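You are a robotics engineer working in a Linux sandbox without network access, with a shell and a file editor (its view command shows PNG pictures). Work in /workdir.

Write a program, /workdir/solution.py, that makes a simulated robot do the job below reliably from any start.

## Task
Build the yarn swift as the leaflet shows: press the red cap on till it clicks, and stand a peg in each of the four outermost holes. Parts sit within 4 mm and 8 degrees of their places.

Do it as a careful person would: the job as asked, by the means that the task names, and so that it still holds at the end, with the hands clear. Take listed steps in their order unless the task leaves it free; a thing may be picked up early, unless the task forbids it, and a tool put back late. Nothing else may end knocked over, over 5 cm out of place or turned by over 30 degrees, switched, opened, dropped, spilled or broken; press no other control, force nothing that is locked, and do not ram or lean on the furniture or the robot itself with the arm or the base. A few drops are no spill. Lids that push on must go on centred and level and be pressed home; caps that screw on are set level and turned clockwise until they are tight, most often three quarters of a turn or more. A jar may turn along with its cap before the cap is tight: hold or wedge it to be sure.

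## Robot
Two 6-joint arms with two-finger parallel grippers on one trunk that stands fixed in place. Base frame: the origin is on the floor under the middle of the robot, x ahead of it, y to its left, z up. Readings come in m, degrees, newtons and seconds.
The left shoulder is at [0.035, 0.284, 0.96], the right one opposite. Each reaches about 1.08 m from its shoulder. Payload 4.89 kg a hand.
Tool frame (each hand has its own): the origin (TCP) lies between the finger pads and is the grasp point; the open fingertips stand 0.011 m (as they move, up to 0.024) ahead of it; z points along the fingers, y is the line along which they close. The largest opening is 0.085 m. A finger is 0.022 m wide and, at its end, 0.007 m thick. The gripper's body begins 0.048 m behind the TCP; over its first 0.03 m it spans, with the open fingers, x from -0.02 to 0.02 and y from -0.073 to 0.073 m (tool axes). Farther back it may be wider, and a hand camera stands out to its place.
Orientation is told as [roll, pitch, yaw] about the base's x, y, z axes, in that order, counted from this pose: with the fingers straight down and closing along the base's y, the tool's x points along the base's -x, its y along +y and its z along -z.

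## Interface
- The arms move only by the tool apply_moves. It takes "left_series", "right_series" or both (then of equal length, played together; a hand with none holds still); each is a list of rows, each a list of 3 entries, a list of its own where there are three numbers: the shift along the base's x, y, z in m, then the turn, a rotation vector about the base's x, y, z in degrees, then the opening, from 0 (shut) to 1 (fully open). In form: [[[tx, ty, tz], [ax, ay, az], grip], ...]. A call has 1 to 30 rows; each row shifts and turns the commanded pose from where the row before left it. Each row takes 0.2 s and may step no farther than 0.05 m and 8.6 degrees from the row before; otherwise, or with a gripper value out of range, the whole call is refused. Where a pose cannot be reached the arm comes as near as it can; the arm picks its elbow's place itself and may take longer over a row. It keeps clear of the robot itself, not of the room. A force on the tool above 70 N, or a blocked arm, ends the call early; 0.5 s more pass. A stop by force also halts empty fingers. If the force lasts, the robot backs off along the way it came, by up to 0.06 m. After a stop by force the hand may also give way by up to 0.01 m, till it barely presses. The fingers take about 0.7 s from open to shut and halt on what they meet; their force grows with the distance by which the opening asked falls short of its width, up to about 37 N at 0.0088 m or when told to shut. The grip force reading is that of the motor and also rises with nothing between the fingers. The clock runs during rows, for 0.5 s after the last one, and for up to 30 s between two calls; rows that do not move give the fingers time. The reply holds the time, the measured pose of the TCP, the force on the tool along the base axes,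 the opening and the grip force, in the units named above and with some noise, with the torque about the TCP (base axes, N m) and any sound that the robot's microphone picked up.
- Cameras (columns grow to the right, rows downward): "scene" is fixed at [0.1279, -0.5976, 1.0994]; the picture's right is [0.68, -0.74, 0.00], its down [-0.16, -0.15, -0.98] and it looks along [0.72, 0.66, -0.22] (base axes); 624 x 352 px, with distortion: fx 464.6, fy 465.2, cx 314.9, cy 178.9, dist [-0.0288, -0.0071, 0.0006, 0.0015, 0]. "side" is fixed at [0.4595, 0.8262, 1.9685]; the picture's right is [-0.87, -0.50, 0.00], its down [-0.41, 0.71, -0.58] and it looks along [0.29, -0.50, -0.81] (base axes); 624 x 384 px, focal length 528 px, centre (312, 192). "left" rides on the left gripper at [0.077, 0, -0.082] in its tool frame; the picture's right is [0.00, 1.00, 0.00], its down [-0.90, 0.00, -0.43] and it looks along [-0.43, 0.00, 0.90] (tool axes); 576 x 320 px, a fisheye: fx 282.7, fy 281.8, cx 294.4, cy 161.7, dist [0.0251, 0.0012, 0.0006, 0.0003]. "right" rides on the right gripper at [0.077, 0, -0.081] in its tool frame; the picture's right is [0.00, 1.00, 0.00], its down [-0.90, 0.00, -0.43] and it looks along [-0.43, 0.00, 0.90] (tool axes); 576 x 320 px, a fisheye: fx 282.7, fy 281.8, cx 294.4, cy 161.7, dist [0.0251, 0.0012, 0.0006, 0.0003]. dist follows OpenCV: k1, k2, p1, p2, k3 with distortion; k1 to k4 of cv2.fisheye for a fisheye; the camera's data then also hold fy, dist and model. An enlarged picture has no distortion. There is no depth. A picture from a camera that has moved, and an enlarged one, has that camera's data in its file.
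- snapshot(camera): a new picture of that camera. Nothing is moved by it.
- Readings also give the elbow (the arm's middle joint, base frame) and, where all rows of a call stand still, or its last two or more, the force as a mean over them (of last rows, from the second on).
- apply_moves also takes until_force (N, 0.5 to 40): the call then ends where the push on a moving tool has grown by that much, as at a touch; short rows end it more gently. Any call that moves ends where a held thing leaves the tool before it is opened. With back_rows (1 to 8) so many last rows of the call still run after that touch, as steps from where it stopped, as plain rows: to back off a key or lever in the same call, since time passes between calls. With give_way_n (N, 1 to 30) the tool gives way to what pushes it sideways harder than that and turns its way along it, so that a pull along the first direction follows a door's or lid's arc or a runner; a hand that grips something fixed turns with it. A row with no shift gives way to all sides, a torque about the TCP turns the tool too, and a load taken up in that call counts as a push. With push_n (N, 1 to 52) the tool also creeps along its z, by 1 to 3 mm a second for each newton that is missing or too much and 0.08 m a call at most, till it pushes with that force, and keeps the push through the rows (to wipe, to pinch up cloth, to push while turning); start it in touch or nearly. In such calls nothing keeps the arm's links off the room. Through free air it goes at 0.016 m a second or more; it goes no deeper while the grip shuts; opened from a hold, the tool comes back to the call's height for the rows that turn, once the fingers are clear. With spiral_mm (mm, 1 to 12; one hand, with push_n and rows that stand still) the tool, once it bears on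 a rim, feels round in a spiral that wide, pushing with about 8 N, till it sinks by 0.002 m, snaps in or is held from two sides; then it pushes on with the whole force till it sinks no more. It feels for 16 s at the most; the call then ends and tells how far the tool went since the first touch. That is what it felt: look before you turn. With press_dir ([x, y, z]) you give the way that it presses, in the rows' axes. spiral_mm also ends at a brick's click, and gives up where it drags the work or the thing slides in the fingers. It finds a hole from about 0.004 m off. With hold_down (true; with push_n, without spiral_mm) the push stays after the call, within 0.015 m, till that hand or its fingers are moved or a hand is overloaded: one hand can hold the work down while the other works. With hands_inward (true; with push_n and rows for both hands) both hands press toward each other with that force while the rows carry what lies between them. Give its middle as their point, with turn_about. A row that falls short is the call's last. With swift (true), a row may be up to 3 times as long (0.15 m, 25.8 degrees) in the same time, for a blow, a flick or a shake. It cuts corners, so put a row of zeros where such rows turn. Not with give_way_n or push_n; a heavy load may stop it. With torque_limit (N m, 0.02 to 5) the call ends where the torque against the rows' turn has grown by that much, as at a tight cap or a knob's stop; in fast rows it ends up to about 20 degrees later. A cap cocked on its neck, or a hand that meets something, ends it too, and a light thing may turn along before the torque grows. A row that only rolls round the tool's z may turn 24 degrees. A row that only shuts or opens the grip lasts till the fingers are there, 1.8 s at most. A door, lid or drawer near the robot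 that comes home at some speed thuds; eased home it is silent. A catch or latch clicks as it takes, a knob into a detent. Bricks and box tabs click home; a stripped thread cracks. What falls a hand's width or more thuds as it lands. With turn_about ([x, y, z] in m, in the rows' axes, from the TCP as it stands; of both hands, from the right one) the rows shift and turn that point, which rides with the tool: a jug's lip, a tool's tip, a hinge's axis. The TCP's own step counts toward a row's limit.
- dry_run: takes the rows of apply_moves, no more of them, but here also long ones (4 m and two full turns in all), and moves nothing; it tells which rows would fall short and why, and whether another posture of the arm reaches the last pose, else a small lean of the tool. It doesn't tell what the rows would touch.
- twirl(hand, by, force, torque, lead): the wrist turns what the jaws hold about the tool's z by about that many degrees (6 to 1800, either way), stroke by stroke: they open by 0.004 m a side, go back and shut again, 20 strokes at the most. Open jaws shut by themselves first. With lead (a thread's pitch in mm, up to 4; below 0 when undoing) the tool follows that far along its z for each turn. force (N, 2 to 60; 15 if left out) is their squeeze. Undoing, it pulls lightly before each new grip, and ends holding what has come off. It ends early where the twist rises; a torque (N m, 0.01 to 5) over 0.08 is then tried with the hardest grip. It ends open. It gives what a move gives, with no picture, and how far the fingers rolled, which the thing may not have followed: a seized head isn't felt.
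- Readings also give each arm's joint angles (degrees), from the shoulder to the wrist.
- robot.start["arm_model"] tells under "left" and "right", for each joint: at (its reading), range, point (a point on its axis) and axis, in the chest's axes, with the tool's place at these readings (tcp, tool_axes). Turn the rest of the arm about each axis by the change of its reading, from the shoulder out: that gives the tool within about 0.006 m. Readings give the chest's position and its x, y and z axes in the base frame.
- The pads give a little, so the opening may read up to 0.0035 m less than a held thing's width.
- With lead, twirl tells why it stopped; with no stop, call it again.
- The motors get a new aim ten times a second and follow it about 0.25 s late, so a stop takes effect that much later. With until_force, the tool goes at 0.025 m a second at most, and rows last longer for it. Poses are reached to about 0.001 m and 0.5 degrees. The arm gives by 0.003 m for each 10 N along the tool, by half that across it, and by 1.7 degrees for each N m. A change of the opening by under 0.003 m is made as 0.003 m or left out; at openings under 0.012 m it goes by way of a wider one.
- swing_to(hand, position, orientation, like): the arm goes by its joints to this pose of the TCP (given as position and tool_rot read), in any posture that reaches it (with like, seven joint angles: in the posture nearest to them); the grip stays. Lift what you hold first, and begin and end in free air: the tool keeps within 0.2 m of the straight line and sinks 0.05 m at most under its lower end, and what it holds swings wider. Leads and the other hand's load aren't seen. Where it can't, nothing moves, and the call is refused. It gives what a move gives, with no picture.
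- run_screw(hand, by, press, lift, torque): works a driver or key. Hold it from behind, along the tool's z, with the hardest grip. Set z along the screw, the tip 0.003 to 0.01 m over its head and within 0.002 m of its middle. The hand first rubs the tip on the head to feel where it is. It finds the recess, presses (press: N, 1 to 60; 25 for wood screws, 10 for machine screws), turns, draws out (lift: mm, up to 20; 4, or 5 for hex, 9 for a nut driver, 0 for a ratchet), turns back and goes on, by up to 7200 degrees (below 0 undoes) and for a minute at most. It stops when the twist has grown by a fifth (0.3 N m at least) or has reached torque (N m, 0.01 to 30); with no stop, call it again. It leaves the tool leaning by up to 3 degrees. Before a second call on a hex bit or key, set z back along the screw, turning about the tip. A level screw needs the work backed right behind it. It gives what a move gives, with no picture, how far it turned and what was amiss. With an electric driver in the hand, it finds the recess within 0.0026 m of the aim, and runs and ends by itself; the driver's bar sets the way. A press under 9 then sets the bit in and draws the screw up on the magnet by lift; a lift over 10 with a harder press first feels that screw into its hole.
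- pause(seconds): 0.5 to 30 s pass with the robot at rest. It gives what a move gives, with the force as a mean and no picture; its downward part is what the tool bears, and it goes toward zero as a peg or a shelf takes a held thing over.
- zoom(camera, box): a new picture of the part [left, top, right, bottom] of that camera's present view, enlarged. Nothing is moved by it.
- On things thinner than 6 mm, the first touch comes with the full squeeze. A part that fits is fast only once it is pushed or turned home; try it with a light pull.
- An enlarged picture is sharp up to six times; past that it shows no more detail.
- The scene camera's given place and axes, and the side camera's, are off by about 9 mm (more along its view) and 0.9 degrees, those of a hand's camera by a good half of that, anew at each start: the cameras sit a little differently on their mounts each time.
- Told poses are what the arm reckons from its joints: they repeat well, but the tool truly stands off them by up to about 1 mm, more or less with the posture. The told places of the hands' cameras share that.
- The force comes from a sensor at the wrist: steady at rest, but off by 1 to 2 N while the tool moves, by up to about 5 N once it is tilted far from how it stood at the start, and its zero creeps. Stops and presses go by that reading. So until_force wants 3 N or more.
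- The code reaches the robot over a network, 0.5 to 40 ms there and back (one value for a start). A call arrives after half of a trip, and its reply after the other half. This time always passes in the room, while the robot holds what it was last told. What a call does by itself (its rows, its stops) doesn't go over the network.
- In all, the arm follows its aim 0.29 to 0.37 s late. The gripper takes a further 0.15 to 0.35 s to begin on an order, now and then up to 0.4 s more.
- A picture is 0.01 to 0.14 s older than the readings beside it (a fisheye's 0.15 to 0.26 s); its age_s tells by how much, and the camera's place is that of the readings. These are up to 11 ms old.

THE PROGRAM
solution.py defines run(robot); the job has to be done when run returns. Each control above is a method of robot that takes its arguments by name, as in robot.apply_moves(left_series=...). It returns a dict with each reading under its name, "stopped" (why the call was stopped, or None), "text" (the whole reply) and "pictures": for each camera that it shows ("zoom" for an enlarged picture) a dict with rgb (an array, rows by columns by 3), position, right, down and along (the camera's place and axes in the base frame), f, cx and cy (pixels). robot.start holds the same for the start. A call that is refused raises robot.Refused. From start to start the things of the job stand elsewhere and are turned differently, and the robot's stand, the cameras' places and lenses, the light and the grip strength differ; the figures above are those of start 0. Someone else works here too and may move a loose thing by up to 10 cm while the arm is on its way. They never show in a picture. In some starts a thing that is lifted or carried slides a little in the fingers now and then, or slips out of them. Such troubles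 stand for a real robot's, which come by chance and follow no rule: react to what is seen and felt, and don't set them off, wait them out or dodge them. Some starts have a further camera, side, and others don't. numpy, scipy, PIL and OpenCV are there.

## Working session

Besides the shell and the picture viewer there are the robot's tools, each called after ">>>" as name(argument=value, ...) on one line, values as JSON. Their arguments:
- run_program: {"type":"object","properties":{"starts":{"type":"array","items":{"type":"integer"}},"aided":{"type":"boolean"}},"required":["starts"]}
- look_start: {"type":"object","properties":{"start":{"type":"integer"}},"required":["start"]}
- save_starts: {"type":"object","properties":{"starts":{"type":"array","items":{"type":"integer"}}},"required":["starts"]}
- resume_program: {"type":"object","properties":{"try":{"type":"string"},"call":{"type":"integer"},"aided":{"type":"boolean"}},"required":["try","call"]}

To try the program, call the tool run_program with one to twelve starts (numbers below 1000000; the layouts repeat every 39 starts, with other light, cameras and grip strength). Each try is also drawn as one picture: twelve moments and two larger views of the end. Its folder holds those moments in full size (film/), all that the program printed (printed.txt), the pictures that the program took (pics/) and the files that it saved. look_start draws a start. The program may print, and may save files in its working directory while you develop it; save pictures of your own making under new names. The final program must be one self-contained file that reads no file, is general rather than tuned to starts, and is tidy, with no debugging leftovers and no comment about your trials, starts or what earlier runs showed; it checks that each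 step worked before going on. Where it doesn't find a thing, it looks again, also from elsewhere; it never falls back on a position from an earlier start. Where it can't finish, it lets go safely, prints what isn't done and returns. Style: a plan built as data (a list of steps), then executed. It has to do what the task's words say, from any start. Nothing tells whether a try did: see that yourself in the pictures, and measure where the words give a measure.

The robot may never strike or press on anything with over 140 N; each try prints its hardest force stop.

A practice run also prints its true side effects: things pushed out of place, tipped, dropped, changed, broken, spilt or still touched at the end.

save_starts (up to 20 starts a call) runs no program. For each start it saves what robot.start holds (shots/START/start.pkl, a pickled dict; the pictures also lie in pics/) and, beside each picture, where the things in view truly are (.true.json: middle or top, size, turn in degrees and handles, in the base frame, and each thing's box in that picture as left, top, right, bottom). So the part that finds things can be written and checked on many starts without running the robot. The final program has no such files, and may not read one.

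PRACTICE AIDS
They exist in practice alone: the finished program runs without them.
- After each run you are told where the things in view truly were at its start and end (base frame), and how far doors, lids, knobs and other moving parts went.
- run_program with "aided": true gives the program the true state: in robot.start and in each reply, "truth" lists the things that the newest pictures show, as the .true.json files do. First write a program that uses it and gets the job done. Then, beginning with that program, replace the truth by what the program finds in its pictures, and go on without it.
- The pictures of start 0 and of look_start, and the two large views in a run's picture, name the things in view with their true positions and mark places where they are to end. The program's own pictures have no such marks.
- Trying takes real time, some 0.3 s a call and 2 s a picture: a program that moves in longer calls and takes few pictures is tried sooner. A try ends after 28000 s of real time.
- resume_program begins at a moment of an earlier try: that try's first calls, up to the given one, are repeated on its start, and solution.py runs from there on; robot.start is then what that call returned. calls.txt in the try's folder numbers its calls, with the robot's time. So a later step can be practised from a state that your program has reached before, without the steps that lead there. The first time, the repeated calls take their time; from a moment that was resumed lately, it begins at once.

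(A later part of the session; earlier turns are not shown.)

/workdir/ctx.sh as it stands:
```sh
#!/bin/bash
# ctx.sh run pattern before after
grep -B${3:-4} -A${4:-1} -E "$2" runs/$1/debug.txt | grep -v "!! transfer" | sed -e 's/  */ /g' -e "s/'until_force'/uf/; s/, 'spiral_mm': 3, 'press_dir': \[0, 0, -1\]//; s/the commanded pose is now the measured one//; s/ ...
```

>>> run_program(starts=[43,41,44,45], aided=true)

```text
start 43: the program ran to its end; ended at 258 s after 120 calls; force stops 0; side effects: none; picture: runs/024_start43/film.png
truly, at the start (base frame, m): cross foot middle [0.875, 0.285, 0.763], turned 0.0 degrees; swift hub middle [0.824, -0.288, 0.764], turned -7.0 degrees; brass collar middle [0.717, 0.026, 0.757], turned -111.0 degrees; swift arm middle [0.9, 0.363, 0.768], turned 0.0 degrees; swift arm middle [0.9, 0.427, 0.768], turned 0.0 degrees; yarn peg middle [0.875, -0.18, 0.803], turned -90.0 degrees; yarn peg middle [0.875, -0.23, 0.803], turned -90.0 degrees; yarn peg middle [0.875, -0.28, 0.803], turned -90.0 degrees; yarn peg middle [0.875, -0.33, 0.803], turned -90.0 degrees; spindle cap middle [0.997, -0.095, 0.76], turned -156.0 degrees; spindle foot middle [0.885, 0.045, 0.802], turned -45.0 degrees; yarn swift project board middle [0.89, 0.045, 0.753], turned -90.0 degrees
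truly, at the end (base frame, m): cross foot middle [0.885, 0.045, 0.763], turned 45.0 degrees; swift hub middle [0.824, -0.288, 0.764], turned -7.0 degrees; brass collar middle [0.717, 0.026, 0.757], turned -111.0 degrees; swift arm middle [0.9, 0.363, 0.768], turned 0.0 degrees; swift arm middle [0.9, 0.427, 0.768], turned 0.0 degrees; yarn peg middle [0.875, -0.18, 0.803], turned -90.0 degrees; yarn peg middle [0.875, -0.23, 0.803], turned -90.0 degrees; yarn peg middle [0.875, -0.28, 0.803], turned -90.0 degrees; yarn peg middle [0.875, -0.33, 0.803], turned -90.0 degrees; spindle cap middle [0.997, -0.095, 0.76], turned -156.0 degrees
slot the cross foot into the spindle foot: the cross foot is not where it was
The yarn swift is built.

start 41: the program ran to its end; ended at 248 s after 117 calls; force stops 0; side effects: none; picture: runs/024_start41/film.png
truly, at the start (base frame, m): cross foot middle [0.83, 0.298, 0.763], turned 27.0 degrees; swift hub middle [0.66, -0.005, 0.764], turned 170.0 degrees; brass collar middle [0.917, -0.103, 0.757], turned -5.0 degrees; swift arm middle [0.85, 0.413, 0.768], turned 0.0 degrees; swift arm middle [0.85, 0.477, 0.768], turned 0.0 degrees; yarn peg middle [0.825, -0.13, 0.803], turned -90.0 degrees; yarn peg middle [0.825, -0.18, 0.803], turned -90.0 degrees; yarn peg middle [0.825, -0.23, 0.803], turned -90.0 degrees; yarn peg middle [0.825, -0.28, 0.803], turned -90.0 degrees; spindle cap middle [0.784, -0.405, 0.753], turned 137.0 degrees; spindle foot middle [0.835, 0.095, 0.802], turned -45.0 degrees; yarn swift project board middle [0.84, 0.095, 0.753], turned -90.0 degrees
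truly, at the end (base frame, m): cross foot middle [0.835, 0.095, 0.763], turned 45.0 degrees; swift hub middle [0.66, -0.005, 0.764], turned 170.0 degrees; brass collar middle [0.917, -0.103, 0.757], turned -5.0 degrees; swift arm middle [0.85, 0.413, 0.768], turned 0.0 degrees; swift arm middle [0.85, 0.477, 0.768], turned 0.0 degrees; yarn peg middle [0.825, -0.13, 0.803], turned -90.0 degrees; yarn peg middle [0.825, -0.18, 0.803], turned -90.0 degrees; yarn peg middle [0.825, -0.23, 0.803], turned -90.0 degrees; yarn peg middle [0.825, -0.28, 0.803], turned -90.0 degrees; spindle cap middle [0.784, -0.405, 0.753], turned 137.0 degrees
slot the cross foot into the spindle foot: the cross foot is not where it was
The yarn swift is built.

start 44: the program ran to its end; ended at 259 s after 128 calls; force stops 0; side effects: none; picture: runs/024_start44/film.png
truly, at the start (base frame, m): cross foot middle [0.778, 0.228, 0.763], turned 0.0 degrees; swift hub middle [0.661, -0.098, 0.764], turned -148.0 degrees; brass collar middle [0.906, -0.323, 0.757], turned 123.0 degrees; swift arm middle [0.85, 0.363, 0.768], turned 0.0 degrees; swift arm middle [0.85, 0.427, 0.768], turned 0.0 degrees; yarn peg middle [0.825, -0.18, 0.803], turned -90.0 degrees; yarn peg middle [0.825, -0.23, 0.803], turned -90.0 degrees; yarn peg middle [0.825, -0.28, 0.803], turned -90.0 degrees; yarn peg middle [0.825, -0.33, 0.803], turned -90.0 degrees; spindle cap middle [0.773, -0.257, 0.76], turned 38.0 degrees; spindle foot middle [0.835, 0.045, 0.802], turned -45.0 degrees
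truly, at the end (base frame, m): cross foot middle [0.835, 0.045, 0.763], turned 45.0 degrees; swift hub middle [0.661, -0.098, 0.764], turned -148.0 degrees; brass collar middle [0.906, -0.323, 0.757], turned 123.0 degrees; swift arm middle [0.85, 0.363, 0.768], turned 0.0 degrees; swift arm middle [0.85, 0.427, 0.768], turned 0.0 degrees; yarn peg middle [0.825, -0.18, 0.803], turned -90.0 degrees; yarn peg middle [0.825, -0.23, 0.803], turned -90.0 degrees; yarn peg middle [0.825, -0.28, 0.803], turned -90.0 degrees; yarn peg middle [0.825, -0.33, 0.803], turned -90.0 degrees; spindle cap middle [0.773, -0.257, 0.76], turned 38.0 degrees
slot the cross foot into the spindle foot: the cross foot is not where it was
The yarn swift is built.

start 45: the program ran to its end; ended at 242 s after 118 calls; force stops 0; side effects: none; picture: runs/024_start45/film.png
truly, at the start (base frame, m): cross foot middle [0.737, 0.23, 0.762], turned -17.0 degrees; swift hub middle [0.898, -0.135, 0.764], turned 59.0 degrees; brass collar middle [0.764, -0.34, 0.757], turned 123.0 degrees; swift arm middle [0.85, 0.363, 0.768], turned 0.0 degrees; swift arm middle [0.85, 0.427, 0.768], turned 0.0 degrees; yarn peg middle [0.825, -0.18, 0.803], turned -90.0 degrees; yarn peg middle [0.825, -0.23, 0.803], turned -90.0 degrees; yarn peg middle [0.825, -0.28, 0.803], turned -90.0 degrees; yarn peg middle [0.825, -0.33, 0.803], turned -90.0 degrees; spindle cap middle [0.652, -0.299, 0.76], turned 93.0 degrees
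truly, at the end (base frame, m): cross foot middle [0.834, 0.045, 0.763], turned 45.0 degrees; swift hub middle [0.898, -0.135, 0.764], turned 59.0 degrees; brass collar middle [0.764, -0.34, 0.757], turned 123.0 degrees; swift arm middle [0.85, 0.363, 0.768], turned 0.0 degrees; swift arm middle [0.85, 0.427, 0.768], turned 0.0 degrees; yarn peg middle [0.825, -0.18, 0.803], turned -90.0 degrees; yarn peg middle [0.825, -0.23, 0.803], turned -90.0 degrees; yarn peg middle [0.825, -0.28, 0.803], turned -90.0 degrees; yarn peg middle [0.825, -0.33, 0.803], turned -90.0 degrees; spindle cap middle [0.652, -0.299, 0.76], turned 93.0 degrees
slot the cross foot into the spindle foot: the cross foot is not where it was
The yarn swift is built.
```

```bash
cd /workdir; for r in 43 41 44 45; do ./ctx.sh 024_start$r "DRAG " 0 14 200 | grep -E "DRAG|uf|push|fit|!!" | head -8; done
```

```text
[ 128.7 #62] DRAG cross foot left [874.03 286.02 761.93] yaw 0.3 tilt 0.1 press [ 8.66 -5. 38.99] y-30 l-0 by [40. 0. 0.]
[ 149.2 #66] move left 7 {uf: 5} [881.9 281.2 805.8] F [0.8, 0.2, 1.0] T [-0.02, 0.12, -0.01] w 0.0 []
[ 151.5 #67] move left 9 {uf: 3.5} [882.1 281.1 800.8] F [-0.3, 0.4, 1.4] T [-0.03, -0.01, 0.0] w 0.0 ['stop 8 (left hand): TOUCH']
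[ 154.3 #68] move left 11 {'push_n': 25, 'press_dir': [0, 0, -1]} [919.3 281.1 800.9] F [-13.8, 1.0, 24.2] T [-0.03, 0.28, -0.02] w 0.0 []
[ 157.7 #71] fit29 CROSS_FOOT [71] sup 0.61 [915.17 285.69 762.49] yaw 0.3 tilt 0.3 d [ 1.13 -0.34 0.56] [ 0.2 -0.02 0.04] | cross foot err [40.17 0.69 -0.51] yaw 0.0 tilt 0 0.2s
[ 163.7 #75] fit30 CROSS_FOOT [73, 75] sup 0.45 [905.59 286.08 764.04] yaw 0.2 tilt 0.2 d [-8.44 0.11 2.09] [ 0.04 -0. -0.06] | cross foot err [30.59 1.08 1.04] yaw 0.0 tilt 0 1.1s
[ 163.7 #75] fit31 CROSS_FOOT [73, 75] sup 0.56 [912.36 286.11 764.06] yaw 0.2 tilt 0.2 d [-1.68 0.1 2.13] [ 0.09 0.01 -0.08] | cross foot err [37.36 1.11 1.06] yaw 0.0 tilt 0 1.2s
[ 163.7 #75] fit32 CROSS_FOOT [73, 75] sup 0.53 [912.37 285.38 763.95] yaw 0.2 tilt 1.4 d [ 0.01 -0.73 -0.11] [-1.58 -0.04 0.06] | cross foot err [37.37 0.38 0.95] yaw 0.0 tilt 0 1.1s
[ 117.4 #59] DRAG cross foot left [829.23 297.84 762.96] yaw 26.9 tilt 0.1 press [ 8.66 -5. 38.99] y-30 l-0 by [40. 0. 0.]
[ 137.2 #63] move left 7 {uf: 5} [838.2 293.3 806.8] F [0.0, 0.3, 1.0] T [-0.03, -0.01, 0.0] w 0.0 []
[ 139.6 #64] move left 9 {uf: 3.5} [838.4 293.2 800.8] F [-0.4, 0.0, 1.6] T [0.0, -0.04, 0.0] w 0.0 ['stop 9 (left hand): TOUCH']
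[ 142.5 #65] move left 11 {'push_n': 25, 'press_dir': [0, 0, -1]} [875.4 290.8 800.4] F [-12.3, -4.2, 23.9] T [0.05, 0.44, 0.09] w 0.0 []
[ 145.9 #68] fit29 CROSS_FOOT [68] sup 0.10 [865.83 305.91 762.54] yaw 22.9 tilt 0.0 d [ 0.62 8.74 -0.42] [-0.01 -0.13 -4.06] | cross foot err [35.83 7.91 -0.46] yaw 27.0 tilt 0 0.3s
[ 152.9 #72] fit30 CROSS_FOOT [70, 72] sup 0.51 [855.54 311.17 763.04] yaw 26.8 tilt 0.1 d [-6.16 18.09 0.06] [-0.03 -0.05 -0.11] | cross foot err [25.54 13.17 0.04] yaw 27.0 tilt 0 1.2s
[ 152.9 #72] fit31 CROSS_FOOT [70, 72] sup 0.55 [853.79 310.58 762.93] yaw 26.9 tilt 0.1 d [-7.99 18.36 -0.06] [ 0.05 -0.01 -0.03] | cross foot err [23.79 12.58 -0.07] yaw 27.0 tilt 0 1.3s
[ 152.9 #72] fit32 CROSS_FOOT [70, 72] sup 0.55 [852.96 310.2 762.9 ] yaw 26.9 tilt 0.2 d [-0.91 0.04 -0.03] [0.03 0.02 0.01] | cross foot err [22.96 12.2 -0.1 ] yaw 27.0 tilt 0 1.3s
[ 133.2 #68] DRAG cross foot left [777.77 227.92 762.59] yaw -0.0 tilt 0.2 press [ 8.66 -5. 38.99] y-30 l-0 by [40. 0. 0.]
[ 152.1 #72] move left 7 {uf: 5} [786.2 223. 806.3] F [-1.3, -0.4, 0.4] T [0.06, -0.19, 0.01] w 0.0 []
[ 154.2 #73] move left 9 {uf: 3.5} [786.3 222.7 800.6] F [-1.4, -0.7, 1.4] T [0.09, -0.18, 0.03] w 0.0 ['stop 8 (left hand): TOUCH']
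[ 157.1 #74] move left 11 {'push_n': 25, 'press_dir': [0, 0, -1]} [824.1 222. 800.5] F [-15.3, 1.0, 24.2] T [0.02, 0.19, -0.01] w 0.0 []
[ 160.7 #77] fit33 CROSS_FOOT [77] sup 0.61 [817.72 227.96 761.61] yaw -0.1 tilt 0.2 d [-0.05 0.04 -0.99] [ 0.14 -0.04 -0.03] | cross foot err [39.72 -0.04 -1.39] yaw 0.0 tilt 0 0.2s
[ 166.3 #81] fit34 CROSS_FOOT [79, 81] sup 0.49 [815.09 227.67 762.43] yaw -0.1 tilt 0.1 d [-2.68 -0.25 -0.17] [ 0.04 -0.07 -0.08] | cross foot err [37.09 -0.33 -0.57] yaw 0.0 tilt 0 1.2s
[ 166.3 #81] fit35 CROSS_FOOT [79, 81] sup 0.66 [818.15 226.92 762.85] yaw -0.2 tilt 1.4 d [ 0.38 -1. 0.26] [-1.35 -0.14 -0.14] | cross foot err [40.15 -1.08 -0.15] yaw 0.0 tilt 0 1.2s
[ 166.3 #81] fit36 CROSS_FOOT [79, 81] sup 0.49 [818.41 227.67 762.43] yaw -0.1 tilt 0.1 d [ 0.26 0.76 -0.41] [1.38 0.05 0.07] | cross foot err [40.41 -0.33 -0.57] yaw 0.0 tilt 0 1.3s
[ 117.0 #60] DRAG cross foot left [736.46 230.14 760.63] yaw -16.5 tilt 0.5 press [ 8.66 -5. 38.99] y-30 l-0 by [40. 0. 0.]
[ 136.4 #64] move left 7 {uf: 5} [745.3 224.6 804.9] F [-0.3, 0.3, 0.5] T [-0.04, -0.04, -0.01] w 0.0 []
[ 138.6 #65] move left 9 {uf: 3.5} [745.6 225. 799.5] F [-0.8, 0.1, 0.8] T [-0.03, -0.07, -0.01] w 0.0 ['stop 8 (left hand): TOUCH']
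[ 141.4 #66] move left 11 {'push_n': 25, 'press_dir': [0, 0, -1]} [783. 224.7 799.8] F [-13.6, 1.5, 23.1] T [-0.12, 0.03, -0.07] w 0.0 []
[ 144.6 #69] fit29 CROSS_FOOT [69] sup 0.69 [772.96 219.03 761.34] yaw -16.5 tilt 0.8 d [ -0.18 -11.64 0.73] [-0.54 -0.14 0.05] | cross foot err [ 35.96 -10.97 -0.66] yaw -17.0 tilt 1 0.2s
[ 150.2 #73] fit30 CROSS_FOOT [71, 73] sup 0.48 [774.92 218.24 761.15] yaw -16.6 tilt 0.6 d [ 1.92 -11.84 0.52] [ 0.24 -0.07 -0.03] | cross foot err [ 37.92 -11.76 -0.85] yaw -17.0 tilt 1 1.1s
[ 150.2 #73] fit31 CROSS_FOOT [71, 73] sup 0.50 [773.83 218.45 761.29] yaw -16.7 tilt 0.8 d [ 0.81 -11.96 0.67] [ 0.49 -0.15 -0.13] | cross foot err [ 36.83 -11.55 -0.71] yaw -17.0 tilt 1 1.1s
[ 150.2 #73] fit32 CROSS_FOOT [71, 73] sup 0.51 [771.76 219.03 761.31] yaw -16.6 tilt 0.8 d [-2.14 -0.03 0.04] [0.01 0.01 0.03] | cross foot err [ 34.76 -10.97 -0.69] yaw -17.0 tilt 1 1.1s
```

```bash
cd /workdir && ls && wc -l src/*.py && cat src/e_kit.py
```

```text
build.py
ctx.sh
dev.py
ed.py
exp_cap.py
explib.py
hack_bars.py
hack_corner.py
hack_drop.py
hack_resume.py
kin.py
ls_starts.py
mont.py
pics
runs
shots
show.py
solution.py
src
src_v11
src_v16
src_v19
start0
t_ask.py
t_cal.py
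t_cal2.py
t_col.py
t_det.py
t_dims.py
t_dims2.py
t_drag.py
t_drop.py
t_fing.py
t_fing2.py
t_fing3.py
t_fing4.py
t_fing5.py
t_fing6.py
t_fing7.py
t_ik.py
t_leads.py
t_lie.py
t_loc.py
t_loc2.py
t_map.py
t_move.py
t_ortho.py
t_plan.py
t_refit.py
t_rel.py
t_stat.py
t_sup.py
t_wide.py
tmp
truth.py
  282 src/a_geometry.py
  250 src/b_vision.py
   93 src/c_survey.py
  175 src/d_arm.py
  119 src/e_kit.py
  800 src/f_builder.py
   76 src/z_debug.py
 1795 total


# ---------------------------------------------------------------- the kit

SPINDLE = Round([(4, 0), (4, 90), (2.5, 92)])
SPINDLE_FOOT = Bar((260, 44, 28), 5, 45.2, 1, spindle=SPINDLE)
CROSS_FOOT = Bar((260, 44, 28), 5, 45.2, -1, bore=9.4)
LOWER_ARM, UPPER_ARM = (Bar((340, 30, 18), 5, 31.2, side, [(100, 11), (125, 11), (150, 11)], 9.3) for side in (1, -1))
HUB = Round([(24, 0), (24, 30)], (9, 9))
COLLAR = Round([(15, 0), (15, 16)], (9, 9))
CAP = Round([(13, 0), (13, 19), (8, 22.9), (5, 23)], (9, 0))
PEG = Round([(3.5, 0), (5, 2), (5, 16), (8, 16), (8, 88), (10.5, 94), (10.5, 99), (6, 104)])
TENON, OUTER_HOLE = 16 * MM, 150 * MM
BOARD = Block(0.38, 0.88, 0.008)
USUAL_BOARD_HEIGHT = 0.75

# For each part on the spindle: how high over the spindle foot it is let go (mm), its turn, and the part it crosses.
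STACK = {"cross foot": (0, 90, None), "hub": (29, 0, None), "lower arm": (53, 0, None),
         "upper arm": (53, 90, "lower arm"), "collar": (70, 0, None), "cap": (94, 0, None)}

UPRIGHT, OVERTURNED = np.eye(3), turn([180, 0, 0])
LYING = [turn(UP * yaw) @ turn([0, 90, 0]) for yaw in range(0, 360, 45)]
LEANING = [turn(UP * yaw) @ turn([0, lean, 0]) for lean in (22, 68, 112, 150) for yaw in range(0, 360, 45)]
ON_EDGE = [turn([roll, 0, 0]) for roll in (90, -90)]
TIPPING = [turn([roll, 0, 0]) for roll in (48, -48)]    # a bar that is let go like this falls flat
LEANS = (-150, -135, -120, -60, -50, -40, -30, -15, 0, 10, 15, 20, 25, 30, 35, 40, 45, 50, 60, 75, 90, 120, 135, 150)


@dataclass(eq=False)
class Part(Thing):
    name: str = ""
    colour: str = ""
    girth: float = 0.0      # its width where it is gripped
    holds: tuple = ()       # the points (x, z in mm) at which it may be gripped
    stances: tuple = ([UPRIGHT],)   # the usual ways in which it lies, in groups that look alike from above
    twin: Bar = None        # a shape that differs from its own only at the middle
    seat: "Seat" = None     # its place in the swift, once it sits there

    @property
    def is_bar(self):
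        return isinstance(self.shape, Bar)

    @property
    def is_on_edge(self):
        return self.is_bar and self.pose is not None and abs(self.pose[2, 1]) > 0.55

    @property
    def span(self):
        """Its width between the fingers."""
        return self.shape.height if self.is_on_edge else self.girth

    def symmetries(self):
        """The turns of the part that leave it looking the same."""
        if self.is_bar:
            return np.array([level(0, 0), level(0, 180)])
        sides = (UPRIGHT, OVERTURNED) if np.ptp(self.shape.radii) == 0 else (UPRIGHT,)
        return np.array([level(0, yaw) @ pose(0, side) for yaw in range(0, 360, 15) for side in sides])

    def grips(self):
        """Tool poses in the part's frame, and costs that grow with a small pad contact or a long lever."""
        tip, balls = fingertip_reach(self.span), gripper_balls(self.span)
        pad = np.array(list(product(np.arange(-11, 12) * MM, [self.span / 2], tip - np.arange(37) * MM)))
        sides, rim = (ON_EDGE, self.girth / 2 - 6 * MM) if self.is_on_edge else ([UPRIGHT], 0)
        tools, costs = [], []
        for side, (x, z), lean, bite in product(sides, self.holds, LEANS, range(-2, 17, 2)):
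            axes = tool_axes(0, lean)
            tool = pose(0, side) @ pose((x * MM, 0, z * MM + rim) + (bite * MM - tip) * axes[:, 2], axes)
            contact = pad[self.shape.distance(carry(tool, pad)) < 0.15 * MM]
            body = carry(tool, balls[:, :3]) + np.array([-5, 0, 5])[:, None, None] * side[:, 2] * MM
            if len(contact) > 15 and np.min(self.shape.distance(body) - balls[:, 3]) > -0.2 * MM:
                tools.append(tool)
                costs.append(12 * MM / np.linalg.norm(contact.std(0)) + np.hypot(x, z) / 20)
        return np.array(tools), np.array(costs)


def kit():
    """The parts, in the order in which they are looked for."""
    along_bar = [(-offset, 0) for offset in (45, 55, 70, 85)]
    parts = [Part(SPINDLE_FOOT, None, "spindle foot", "dark wood", 44 * MM, twin=CROSS_FOOT),
             Part(CROSS_FOOT, None, "cross foot", "dark wood", 44 * MM, along_bar, twin=SPINDLE_FOOT),
             Part(LOWER_ARM, None, "lower arm", "light wood", 30 * MM, along_bar, twin=UPPER_ARM),
             Part(UPPER_ARM, None, "upper arm", "light wood", 30 * MM, along_bar, twin=LOWER_ARM),
             *(Part(PEG, None, f"peg {number}", "dark wood", 16 * MM, [(0, z) for z in (-32, -22, -12, 0, 12, 20)],
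                    ([UPRIGHT], LYING[::4])) for number in (1, 2, 3, 4)),
             Part(HUB, None, "hub", "white", 48 * MM, [(0, 0), (0, 6)], ([UPRIGHT, *LYING[:4]],)),
             Part(COLLAR, None, "collar", "brass", 30 * MM, [(0, 0), (0, 3)], ([UPRIGHT, *LYING[:4]],)),
             Part(CAP, None, "cap", "red", 26 * MM, [(0, -2), (0, 2)], ([UPRIGHT, OVERTURNED, *LYING],))]
    return {part.name: part for part in parts}


@dataclass
class Seat:
    """A place for a part: an offset from its support, entered from above over this depth."""
    support: Thing
    offset: np.ndarray
    depth: float = 0.0
    mate: Thing = None      # a part whose heading it has to follow instead of the support's

    @property
    def pose(self):
        yaw = heading((self.mate or self.support).pose[:3, 0])
        return level(carry(levelled(self.support.pose), self.offset[:3, 3]), yaw) @ pose(0, self.offset[:3, :3])

    def holds(self, part):
        """Whether the part sits here."""
        if part.pose is None or apart(part.pose, self.pose) > 8 * MM or (part.pose - self.pose)[2, 3] > 3.5 * MM:
            return False
        turns = np.linalg.norm([turn_between(self.pose @ twist, part.pose) for twist in part.symmetries()], axis=1)
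        return turns.min() < (5 if part.is_bar else 9)


@dataclass
class Way:
    """How a part is taken to a seat; the grasp is the tool's pose in the part's frame."""
    cost: float = np.inf
    arm: Arm = None
    part: Part = None
    seat: Seat = None
    grasp: np.ndarray = None
```

```bash
cd /workdir && sed -n 1,420p src/f_builder.py
```

```text
# ---------------------------------------------------------------- looking

SURE = 0.6          # the share of a part's edges that has to show for it to count as seen
PLAIN = 0.75        # the same where there is only one picture to go by
SURVEY_POSITIONS = ((0.64, 0.08, 1.03), (0.79, 0.22, 1.03), (0.64, 0.38, 1.03))


class Bench:
    """The robot at the table: what is known to stand where, safe travel, and looking."""

    def __init__(self, robot):
        self.sounds = []
        self.arms = [Arm(robot, side, self.sounds) for side in ("left", "right")]
        self.parts = kit()
        self.foot, self.cap = self.parts["spindle foot"], self.parts["cap"]
        self.rotor = [self.parts["lower arm"], self.parts["upper arm"]]
        self.pegs = [part for part in self.parts.values() if part.shape is PEG]
        self.board, self.fixtures, self.overviews, self.maps = Thing(BOARD), [], [], None
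        self.height, self.inspected = USUAL_BOARD_HEIGHT, False

    def known(self, *but):
        """The parts that are known to stand on the board."""
        but += tuple(arm.load for arm in self.arms)
        return [part for part in self.parts.values() if part.pose is not None and part not in but]

    def loose(self, *but):
        return [part for part in self.known(self.foot, *but) if not part.seat]

    def others(self, *but):
        return self.known(*but) + self.fixtures

    def obstacles(self, *but):
        """The known things, the board and table, the leaflet behind them, and room for what is not found yet."""
        if self.board.pose is None:
            return [Thing(Block(3, 3, 0.22), level(UP * self.height))]
        things = [*self.others(*but), self.board,
                  Thing(Block(3, 3, 0.1), self.board.pose @ level((0, 0, -0.05 - BOARD.height / 2))),
                  Thing(Block(0.2, 3, 3), self.board.pose @ level((BOARD.length / 2 + 0.13, 0, 0)))]
        if any(part.pose is None for part in self.parts.values()):
            things.append(Thing(Block(3, 3, 0.21), level(UP * self.height)))
        return things

    def riders(self, part):
        return [rider for rider in self.known() if rider.seat and (rider.seat.mate or rider.seat.support) is part]

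    def put(self, part, frame):
        """Notes a part's pose; what is built on it goes along."""
        for rider in self.riders(part):
            self.put(rider, frame @ inverse(part.pose) @ rider.pose)
        part.pose = frame

    def lose(self, part):
        for rider in self.riders(part):
            self.lose(rider)
        part.pose, part.seat, self.maps = None, None, None

    def travel(self, arm, goal):
        """Goes to the goal, over an arch just high enough to clear everything, with the other arm out of the way."""
        for other in self.arms:
            if other is not arm and goal is not arm.home and apart(other.tool, other.home) > 0.02:
                self.travel(other, other.home)
        heights = np.arange(min(arm.aim[2, 3], goal[2, 3]), 1.2, 0.015)
        for room, height, direct in product((0.028, 0.012), heights, (True, False)):
            path = arm.route(goal, height, direct)
            if direct and not np.all(np.isfinite(arm.strain(path))):
                continue
            gaps = arm.gaps(path, self.obstacles()).min(1)
            near_ends = [gaps[end] + 0.3 * np.linalg.norm((path - path[end])[:, :2, 3], axis=1) for end in (0, -1)]
            if np.all(gaps > np.minimum(np.minimum(*near_ends), room) - 3 * MM):
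                break
        else:
            raise Setback("there is no free way for the hand")
        stops, step = [arm.aim], 0.03 if arm.load else 0.04
        for before, after in zip(path, path[1:]):
            if len(straight(stops[-1], after, step)) > 1:
                stops += straight(stops[-1], before, step)
        arm.follow([*stops[1:], *straight(stops[-1], goal, step), goal, goal])
        if apart(arm.tool, goal) > 0.01:
            raise Setback("the hand did not get where it was sent")

    def viewpoint(self, arm, thing, earlier):
        """The cost and tool pose from which the thing shows best, and from another side than in the earlier views."""
        focus, tools = thing.pose[:3, 3], []
        for yaw, lean, aside in product(range(-100, 101, 20), (0, 12, 24, 36), (-0.1, 0, 0.1) if arm.load else (0,)):
            axes = tool_axes(yaw, lean)
            tools.append(pose(focus - axes @ carry(arm.camera, (aside, 0, 0.24 + thing.shape.length / 4)), axes))
        tools = np.array(tools)
        costs = arm.strain(tools) + 0.3 * np.abs(arm.joints(tools) - arm.joints(arm.tool)).sum(1)
        costs[arm.gaps(tools, self.obstacles()).min(1) < 0.018] = np.inf
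        for index in np.flatnonzero(np.isfinite(costs)):
            sight = arm.sight(tools[index])
            points = carry(thing.pose, sight.facing(thing)[0][:, 0])
            costs[index] += 6 * np.mean(~sight.shows(points[::1 + len(points) // 40], thing, self.others(thing)))
            for view in earlier:
                likeness = unit(view.eye - focus) @ unit(sight.eye - focus)
                costs[index] += 14 * max(0, likeness - 0.7)
        return costs.min(), tools[costs.argmin()]

    def look(self, arm, thing, count, earlier=()):
        """Close-ups of the thing from different sides."""
        views = list(earlier)
        for _ in range(count):
            cost, tool = self.viewpoint(arm, thing, views)
            if not np.isfinite(cost):
                raise OutOfSight("there is no place from which to look")
            self.travel(arm, tool)
            views.append(arm.close_up(thing.outline(), 0.018))
        return views

    def nearest_arm(self, thing):
        return min(self.arms, key=lambda arm: apart(arm.base, thing.pose))

    def survey(self):
        """Maps the table from above with both hand cameras; the first pictures also serve to correct them."""
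        self.overviews = []
        for arm in sorted(self.arms, key=lambda arm: -apart(arm.tool, arm.home)):
            views = []
            for position in SURVEY_POSITIONS:
                self.travel(arm, arm.on_own_side(position, 5))
                arm.open_to(FULL_OPENING)
                views.append(arm.overview())
            if self.board.pose is None and not calibrate(views):
                raise Setback(f"the {arm.side} camera does not make out its fingertips")
            self.overviews += views
        self.maps = Survey(self.overviews, self.height)
        if self.board.pose is None:
            self.board.pose = self.maps.board(BOARD)

    def leads(self, part, odd_stances):
        """Places where the maps show the part's colour and outline, the likeliest first; each a list of poses."""
        if not self.maps:
            self.survey()
        beyond = self.board.distance(map_points(self.height + 0.015))
        weights = np.select([beyond < 0.03, beyond < 0.07], [1, 0.5], 0)
        spots = [(score, spot, group + odd_stances) for group in part.stances
                 for score, spot in self.maps.spots(part, group[0], weights, self.known())]
        return [[base @ self.standing(part, stance) for base in (spot, *self.propped(part, spot)) for stance in group]
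                for _, spot, group in sorted(spots, key=lambda spot: -spot[0])[:7 if odd_stances else 4]]

    def standing(self, part, stance):
        """The pose of a part that rests at the origin in this stance."""
        return pose(-UP * np.min(part.shape.edges[:, 0] @ stance[2]), stance)

    def propped(self, part, spot):
        """If a bar at this spot of the board would lie on other things: a list with the spot raised and pitched."""
        offsets, levels = np.linspace(-0.5, 0.5, 41) * part.shape.length, np.arange(0, 0.08, 2 * MM)
        columns = spot[:3, 3] + offsets[:, None, None] * spot[:3, 0] + levels[:, None] * UP
        filled = np.any([thing.distance(columns) < 0 for thing in (self.board, *self.others(part))], 0)
        pitches = np.arange(-25, 25.1, 0.5)
        lifts = ((filled * levels).max(1) + np.tan(np.radians(pitches))[:, None] * offsets).max(1)
        if not part.is_bar or lifts.min() < 4 * MM:
            return []
        return [raised(spot, lifts.min()) @ pose(0, turn([0, pitches[lifts.argmin()], 0]))]

    def float_of(self, shape, frame):
        """How far a shape's lowest point is over the board, or beside the board over the table."""
        beside = self.board.distance(np.r_[frame[:2, 3], self.board.pose[2, 3]]) > 0
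        return Thing(shape, frame).outline()[:, 2].min() - self.height + beside * BOARD.height

    def locate(self, part, guesses, views):
        """The pose near one of the guesses in which the views show the part's shape, if there is one."""
        def is_taken(frame):
            return not part.is_bar and any(apart(other.pose, frame) < 0.012 for other in self.known(part))

        def merit(found):
            return found.support - 0.03 * min(abs(self.float_of(part.shape, found.pose)) / MM, 4) - is_taken(found.pose)

        def search(guess, spread):
            return fit(views, part.shape, guess, spread, self.others(part), guess[:3, :3])

        spread = np.array((9, 6, 5, 1.5, 1.5, 2.5) if part.is_bar else (8, 8, 8, 11, 11, 0.1))
        best = max((search(guess, spread) for guess in guesses), key=merit)
        if part.is_bar and best.support < SURE:
            rough = [search(guess, (15, 15, 15, 10, 8, 6)).pose for guess in guesses]
            best = max((search(guess, (10, 10, 10, 7, 5, 4)) for guess in rough), key=merit)
        gap = self.float_of(part.shape, best.pose)
        if gap < -2.5 * MM or 3.5 * MM < gap < 7.5 * MM:
            resting = raised(best.pose, -gap)
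            best = max(best, search(resting, spread * np.r_[1 - 0.85 * np.abs(resting[2, :3]), 1, 1, 1]), key=merit)
        return best.pose if best.support > SURE and not is_taken(best.pose) else None

    def recognise(self, part, guesses, views):
        """Like locate, but tells a bar from its twin, and gives a round part a level y axis."""
        frame = self.locate(part, guesses, views)
        if frame is None:
            return None
        if part.twin:
            own, twin = (match_edges(views, Thing(shape.waist(), frame), self.others(part), 0.4)[1]
                         for shape in (part.shape, part.twin))
            return frame if own > twin else None
        axis = frame[:3, 2]
        across = unit(np.cross(axis, (1, 0, 0) if abs(axis[2]) > 0.7 else UP))
        return pose(frame[:3, 3], np.stack([np.cross(across, axis), across, axis], 1))

    def follow_up(self, part, guesses):
        """Looks closely at a place where this part, or another missing one of its kind, may be."""
        thing = Thing(part.shape, guesses[0])
        with suppress(OutOfSight):
            views = self.look(self.nearest_arm(thing), thing, 2)
            for candidate in self.parts.values():
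                if candidate.pose is None and (candidate.colour, candidate.girth) == (part.colour, part.girth):
                    candidate.pose = self.recognise(candidate, guesses, views)
                    if candidate.pose is not None:
                        return

    def find(self, part):
        """Finds a part by the latest maps, else by new ones and allowing that it has fallen askew."""
        for odd_stances in ([], ON_EDGE if part.is_bar else LEANING):
            for guesses in self.leads(part, odd_stances):
                self.follow_up(part, guesses)
                if part.pose is not None:
                    return
            self.maps = None
        raise Setback(f"the {part.name} is not to be found")

    def find_lost(self):
        for part in self.parts.values():
            if part.pose is None:
                self.find(part)

    def find_foot(self):
        """Finds the spindle foot, and corrects the board's height and place by it."""
        self.find(self.foot)
        self.height = self.foot.pose[2, 3] - self.foot.shape.height / 2
        self.maps = Survey(self.overviews, self.height)
        self.board.pose = self.maps.board(BOARD)

    def find_all(self):
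        """Finds the loose parts, and notes the rack under the pegs and the rails under the arms."""
        self.find_lost()
        rack, axes = Block(0.032, 0.05, 0.018), self.board.pose[:3, :3]
        self.fixtures = [Thing(rack, pose((*peg.pose[:2, 3], self.height + rack.height / 2), axes))
                         for peg in self.pegs if tilt(peg.pose) < 10]
        self.fixtures += [Thing(Block(0.26, 0.08, 0.01), raised(part.pose, -0.0145)) for part in self.rotor]

    def refit(self, part, views, spread, needed=SURE):
        """Corrects a part's pose by the views; tells whether they showed it."""
        guess = levelled(part.pose) if part is self.foot or part.seat else part.pose
        found = fit(views, part.shape, guess, spread, self.others(part), guess[:3, :3])
        if found.support > needed:
            self.put(part, found.pose)
        return found.support > needed

    def confirm(self, arm, part, *guesses):
        """Measures a part from where the hand is, and from two other sides if that leaves doubt."""
        spread = (3, 3, 1.2, 0.5, 0.5, 1.5) if part.is_bar else (2, 2, 1.2, 1.5, 1.5, 0.1)
        if self.refit(part, [arm.close_up(part.outline(), 0.012)], spread, PLAIN):
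            return
        frame = self.locate(part, [part.pose, *guesses], self.look(arm, part, 2))
        if frame is None:
            self.lose(part)
            raise Setback(f"the {part.name} is not where it was")
        self.put(part, frame)

    def measure_swift(self, arm):
        """Measures the spindle foot, and the arms that can spin on it, with this arm's camera."""
        views = self.look(arm, self.foot, 2)
        for shift, swing, spin in ((4, 2, 3), (15, 6, 20), (4, 2, 3)):
            seen = [self.refit(self.foot, views, (shift, shift, 1, 0.15, 0.15, swing))]
            seen += [self.refit(part, views, (shift / 5, shift / 5, 0.7, 0.3, 0.3, spin))
                     for part in self.rotor if part.seat]
            if all(seen) and shift < 10:
                return
        if not self.parts["hub"].seat:
            self.lose(self.foot)
        raise Setback("the swift is not where it was")


# ---------------------------------------------------------------- handling

HOVER = 15 * MM     # how far a held part stays over its seat's entry while it is looked at
SPARE = 14 * MM     # how much wider than a part the fingers open
NEARLY = 5 * MM     # from this height over its seat a part drops home by itself
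FEATHER, TOUCH, NUDGE, FIRM, PRESSES = 3.5, 5, 8, 25, (18, 27, 36)     # newtons


class Builder(Bench):
    """Takes parts to their seats."""

    def posture_costs(self, arm, part, frame, tools, lift):
        """Costs of tool poses at a part that has this pose, as far as they don't depend on other things."""
        tips = np.array([(x, y * (part.span / 2 + 7 * MM), fingertip_reach(part.span))
                         for x in (-0.011, 0.011) for y in (-1, 1)])
        lowest = (tools[..., 2, :3] @ tips.T).min(-1) + tools[..., 2, 3]
        lean = np.degrees(np.arccos(np.clip(-tools[..., 2, 2], -1, 1)))
        usable = (lean < 61) & ((np.abs(tools[..., 2, 1]) < 0.45) | part.is_on_edge)
        usable &= lowest > Thing(part.shape, frame).outline()[:, 2].min() + 2.5 * MM
        costs = np.full(lean.shape, np.inf)
        costs[usable] = (np.maximum(arm.strain(tools[usable]), arm.strain(raised(tools[usable], lift)))
                         + (lean[usable] / 45) ** 2 + (arm.joints(tools[usable])[:, 5] / 2) ** 2)
        return costs

    def roomiest(self, arm, part, frame, tools, costs):
        """Of the tool poses at a part, the cheapest once the room round the hand is counted: its cost and index."""
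        things, costs, usable = [Thing(part.shape, frame), *self.obstacles(part)], costs.copy(), np.isfinite(costs)
        gaps = arm.gaps(tools[usable], things, part.span + SPARE) / MM
        costs[usable] += np.where(gaps.min(1) > 2.5, np.sum((np.maximum(9 - gaps[:, 1:], 0) / 6) ** 2, 1), np.inf)
        for index in np.argsort(costs)[:np.isfinite(costs).sum()]:
            way_up = np.array([raised(tools[index], height) for height in np.arange(0.015, 0.08, 0.015)])
            if arm.gaps(way_up, things, part.span + SPARE).min() > 2.5 * MM:
                return costs[index], index
        return np.inf, 0

    def best_way(self, part, start, seat):
        """The best hand and grasp that serve both at the start pose and at the seat."""
        (grips, grip_costs), turns, best = part.grips(), part.symmetries(), Way()
        ends = [(frame, frame @ turns @ grips[:, None], self.lift_for(part, frame)) for frame in (start, seat.pose)]
        for arm in self.arms:
            costs = [self.posture_costs(arm, part, *end) for end in ends]
            bounds = grip_costs + sum(cost.min(1) for cost in costs)
            for index in np.argsort(bounds):
                if bounds[index] >= best.cost - 1:
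                    break
                (taking, first), (leaving, _) = (self.roomiest(arm, part, frame, tools[index], cost[index])
                                                 for (frame, tools, _), cost in zip(ends, costs))
                if grip_costs[index] + taking + leaving < best.cost:
                    best = Way(grip_costs[index] + taking + leaving, arm, part, seat, turns[first] @ grips[index])
        return best

    def best_twist(self, arm, seat):
        """The harmless turn of the held part in the seat that suits the arm best, or None if none will do."""
        part, turns = arm.load, arm.load.symmetries()
        tools = seat.pose @ turns @ inverse(arm.hold)
        costs = self.posture_costs(arm, part, seat.pose, tools, self.lift_for(part, seat.pose))
        cost, index = self.roomiest(arm, part, seat.pose, tools, costs)
        return turns[index] if np.isfinite(cost) else None

    def lift_for(self, part, frame):
        """How far the hand has to rise from a grasp to be clear of the part, or the part to be off the spindle."""
        outline = Thing(part.shape, frame).outline()[:, 2]
        if self.foot.pose is not None and np.linalg.norm((frame - self.foot.pose)[:2, 3]) < 0.01:
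            return max(self.foot.pose[2, 3] + SPINDLE.height - outline.min() + HOVER, 0.05)
        return max(outline.max() - frame[2, 3] + 0.03, 0.05)

    def free_holes(self):
        """The outermost holes without a peg, the farthest first."""
        holes = [Seat(bar, level((end * OUTER_HOLE, 0, (bar.shape.height + PEG.height) / 2 - TENON)), TENON)
                 for bar in self.rotor if bar.seat for end in (1, -1)]
        holes = [hole for hole in holes if all(apart(hole.pose, peg.seat.pose) > 0.02 for peg in self.pegs if peg.seat)]
        return sorted(holes, key=lambda hole: -hole.pose[0, 3] - 0.5 * hole.pose[1, 3])

    def rests(self, part):
        """Seats where a part can be put down to be gripped anew: free holes, and roomy places on the board."""
        seats, others = [], self.others(part)
        if part.is_bar:
            stances = [turn(UP * yaw) @ side for yaw in (0, 90) for side in (TIPPING if part.is_on_edge else [UPRIGHT])]
        elif part.shape is PEG:
            stances = LYING[::2]
            seats = [hole for hole in self.free_holes() if all(apart(hole.pose, o.pose) > 0.02 for o in others)]
        else:
            stances = [UPRIGHT, *LYING[::2]]
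        if self.foot.pose is not None:
            others += [Thing(Block(0.34, 0.05, 0.3), self.foot.pose @ level(0, yaw)) for yaw in (0, 90)]
        places = [(x, y, BOARD.height / 2) for x in np.arange(-0.15, 0.1, 0.025) for y in np.arange(-0.4, 0.41, 0.025)]
        for stance in stances:
            frames = np.array([level(place) @ self.standing(part, stance) for place in places])
            points = np.array([carry(frame, part.shape.edges[::20, 0]) for frame in frames])
            on_board = np.all(np.abs(points[..., :2]) < np.array([BOARD.length, BOARD.width]) / 2, (1, 2))
            room = np.min([thing.distance(carry(self.board.pose, points)).min(1) for thing in others], 0)
            merit = np.where(on_board & (room > 0.012), np.minimum(room, 0.08), -np.inf)
            merit -= 0.1 * np.linalg.norm(frames[:, :2, 3] - (-0.1, 0), axis=1)
            if np.isfinite(merit.max()):
                seats.append(Seat(self.board, frames[merit.argmax()]))
        return seats

    def detour(self, candidates, seat=None):
        """The way to a rest from which the seat can be reached, failing that to any rest."""
        fallback = Way()
        for part in candidates:
            for rest in self.rests(part):
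                way = self.best_way(part, part.pose, rest)
                if way.arm and not rest.holds(part):
                    if not seat or self.best_way(part, rest.pose, seat).arm:
                        return way
                    fallback = fallback if fallback.arm else way
        return fallback

    def next_way(self, candidates, seat):
        """Takes the handiest candidate to the seat, or to a rest on the way.

        What lies in the seat, or is heavy and leans on the swift's arms, is cleared away first.
        """
        for part in self.loose():
            keep_free = [bar for bar in self.rotor if bar.seat and part.is_bar and tilt(part.pose) > 6]
            keep_free += [] if part in candidates else [Thing(candidates[0].shape, seat.pose)]
            if any(thing.distance(part.outline()).min() < 4 * MM for thing in keep_free):
                return self.detour([part])
        way = min((self.best_way(part, part.pose, seat) for part in candidates), key=lambda way: way.cost)
        return way if way.arm else self.detour(candidates, seat)

    @contextmanager
    def imagining(self, part, frame):
        """For planning: takes the part to have this pose, and what is built on it to have gone along."""
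        start = part.pose
        self.put(part, frame)
        yield
        self.put(part, start)

    def best_swing(self, angle):
        """The best hand and grasp for swinging the arms round the spindle by this angle, if they touch nothing."""
        part, best = self.rotor[0], Way()
        grips, grip_costs = part.grips()
        grasps = np.concatenate(part.symmetries()[:, None] @ grips)
        for arm in self.arms:
            costs = np.tile(grip_costs, 2)
            for swing in np.linspace(0, angle, 10):
                with self.imagining(part, part.pose @ level(0, swing)):
                    if any(bar.distance(other.outline()).min() < 5 * MM
                           for bar in self.rotor if bar.seat for other in self.loose()):
                        return best
                    costs += self.posture_costs(arm, part, part.pose, part.pose @ grasps, 0.08) / 5
                    usable = np.flatnonzero(np.isfinite(costs))
                    gaps = arm.gaps(part.pose @ grasps[usable], self.obstacles(part), part.span + SPARE)
                    costs[usable[gaps.min(1) < 5 * MM]] = np.inf
            cost, index = self.roomiest(arm, part, part.pose, part.pose @ grasps, costs)
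            if cost < best.cost:
                best = Way(cost, arm, part, part.seat, grasps[index])
        return best
```

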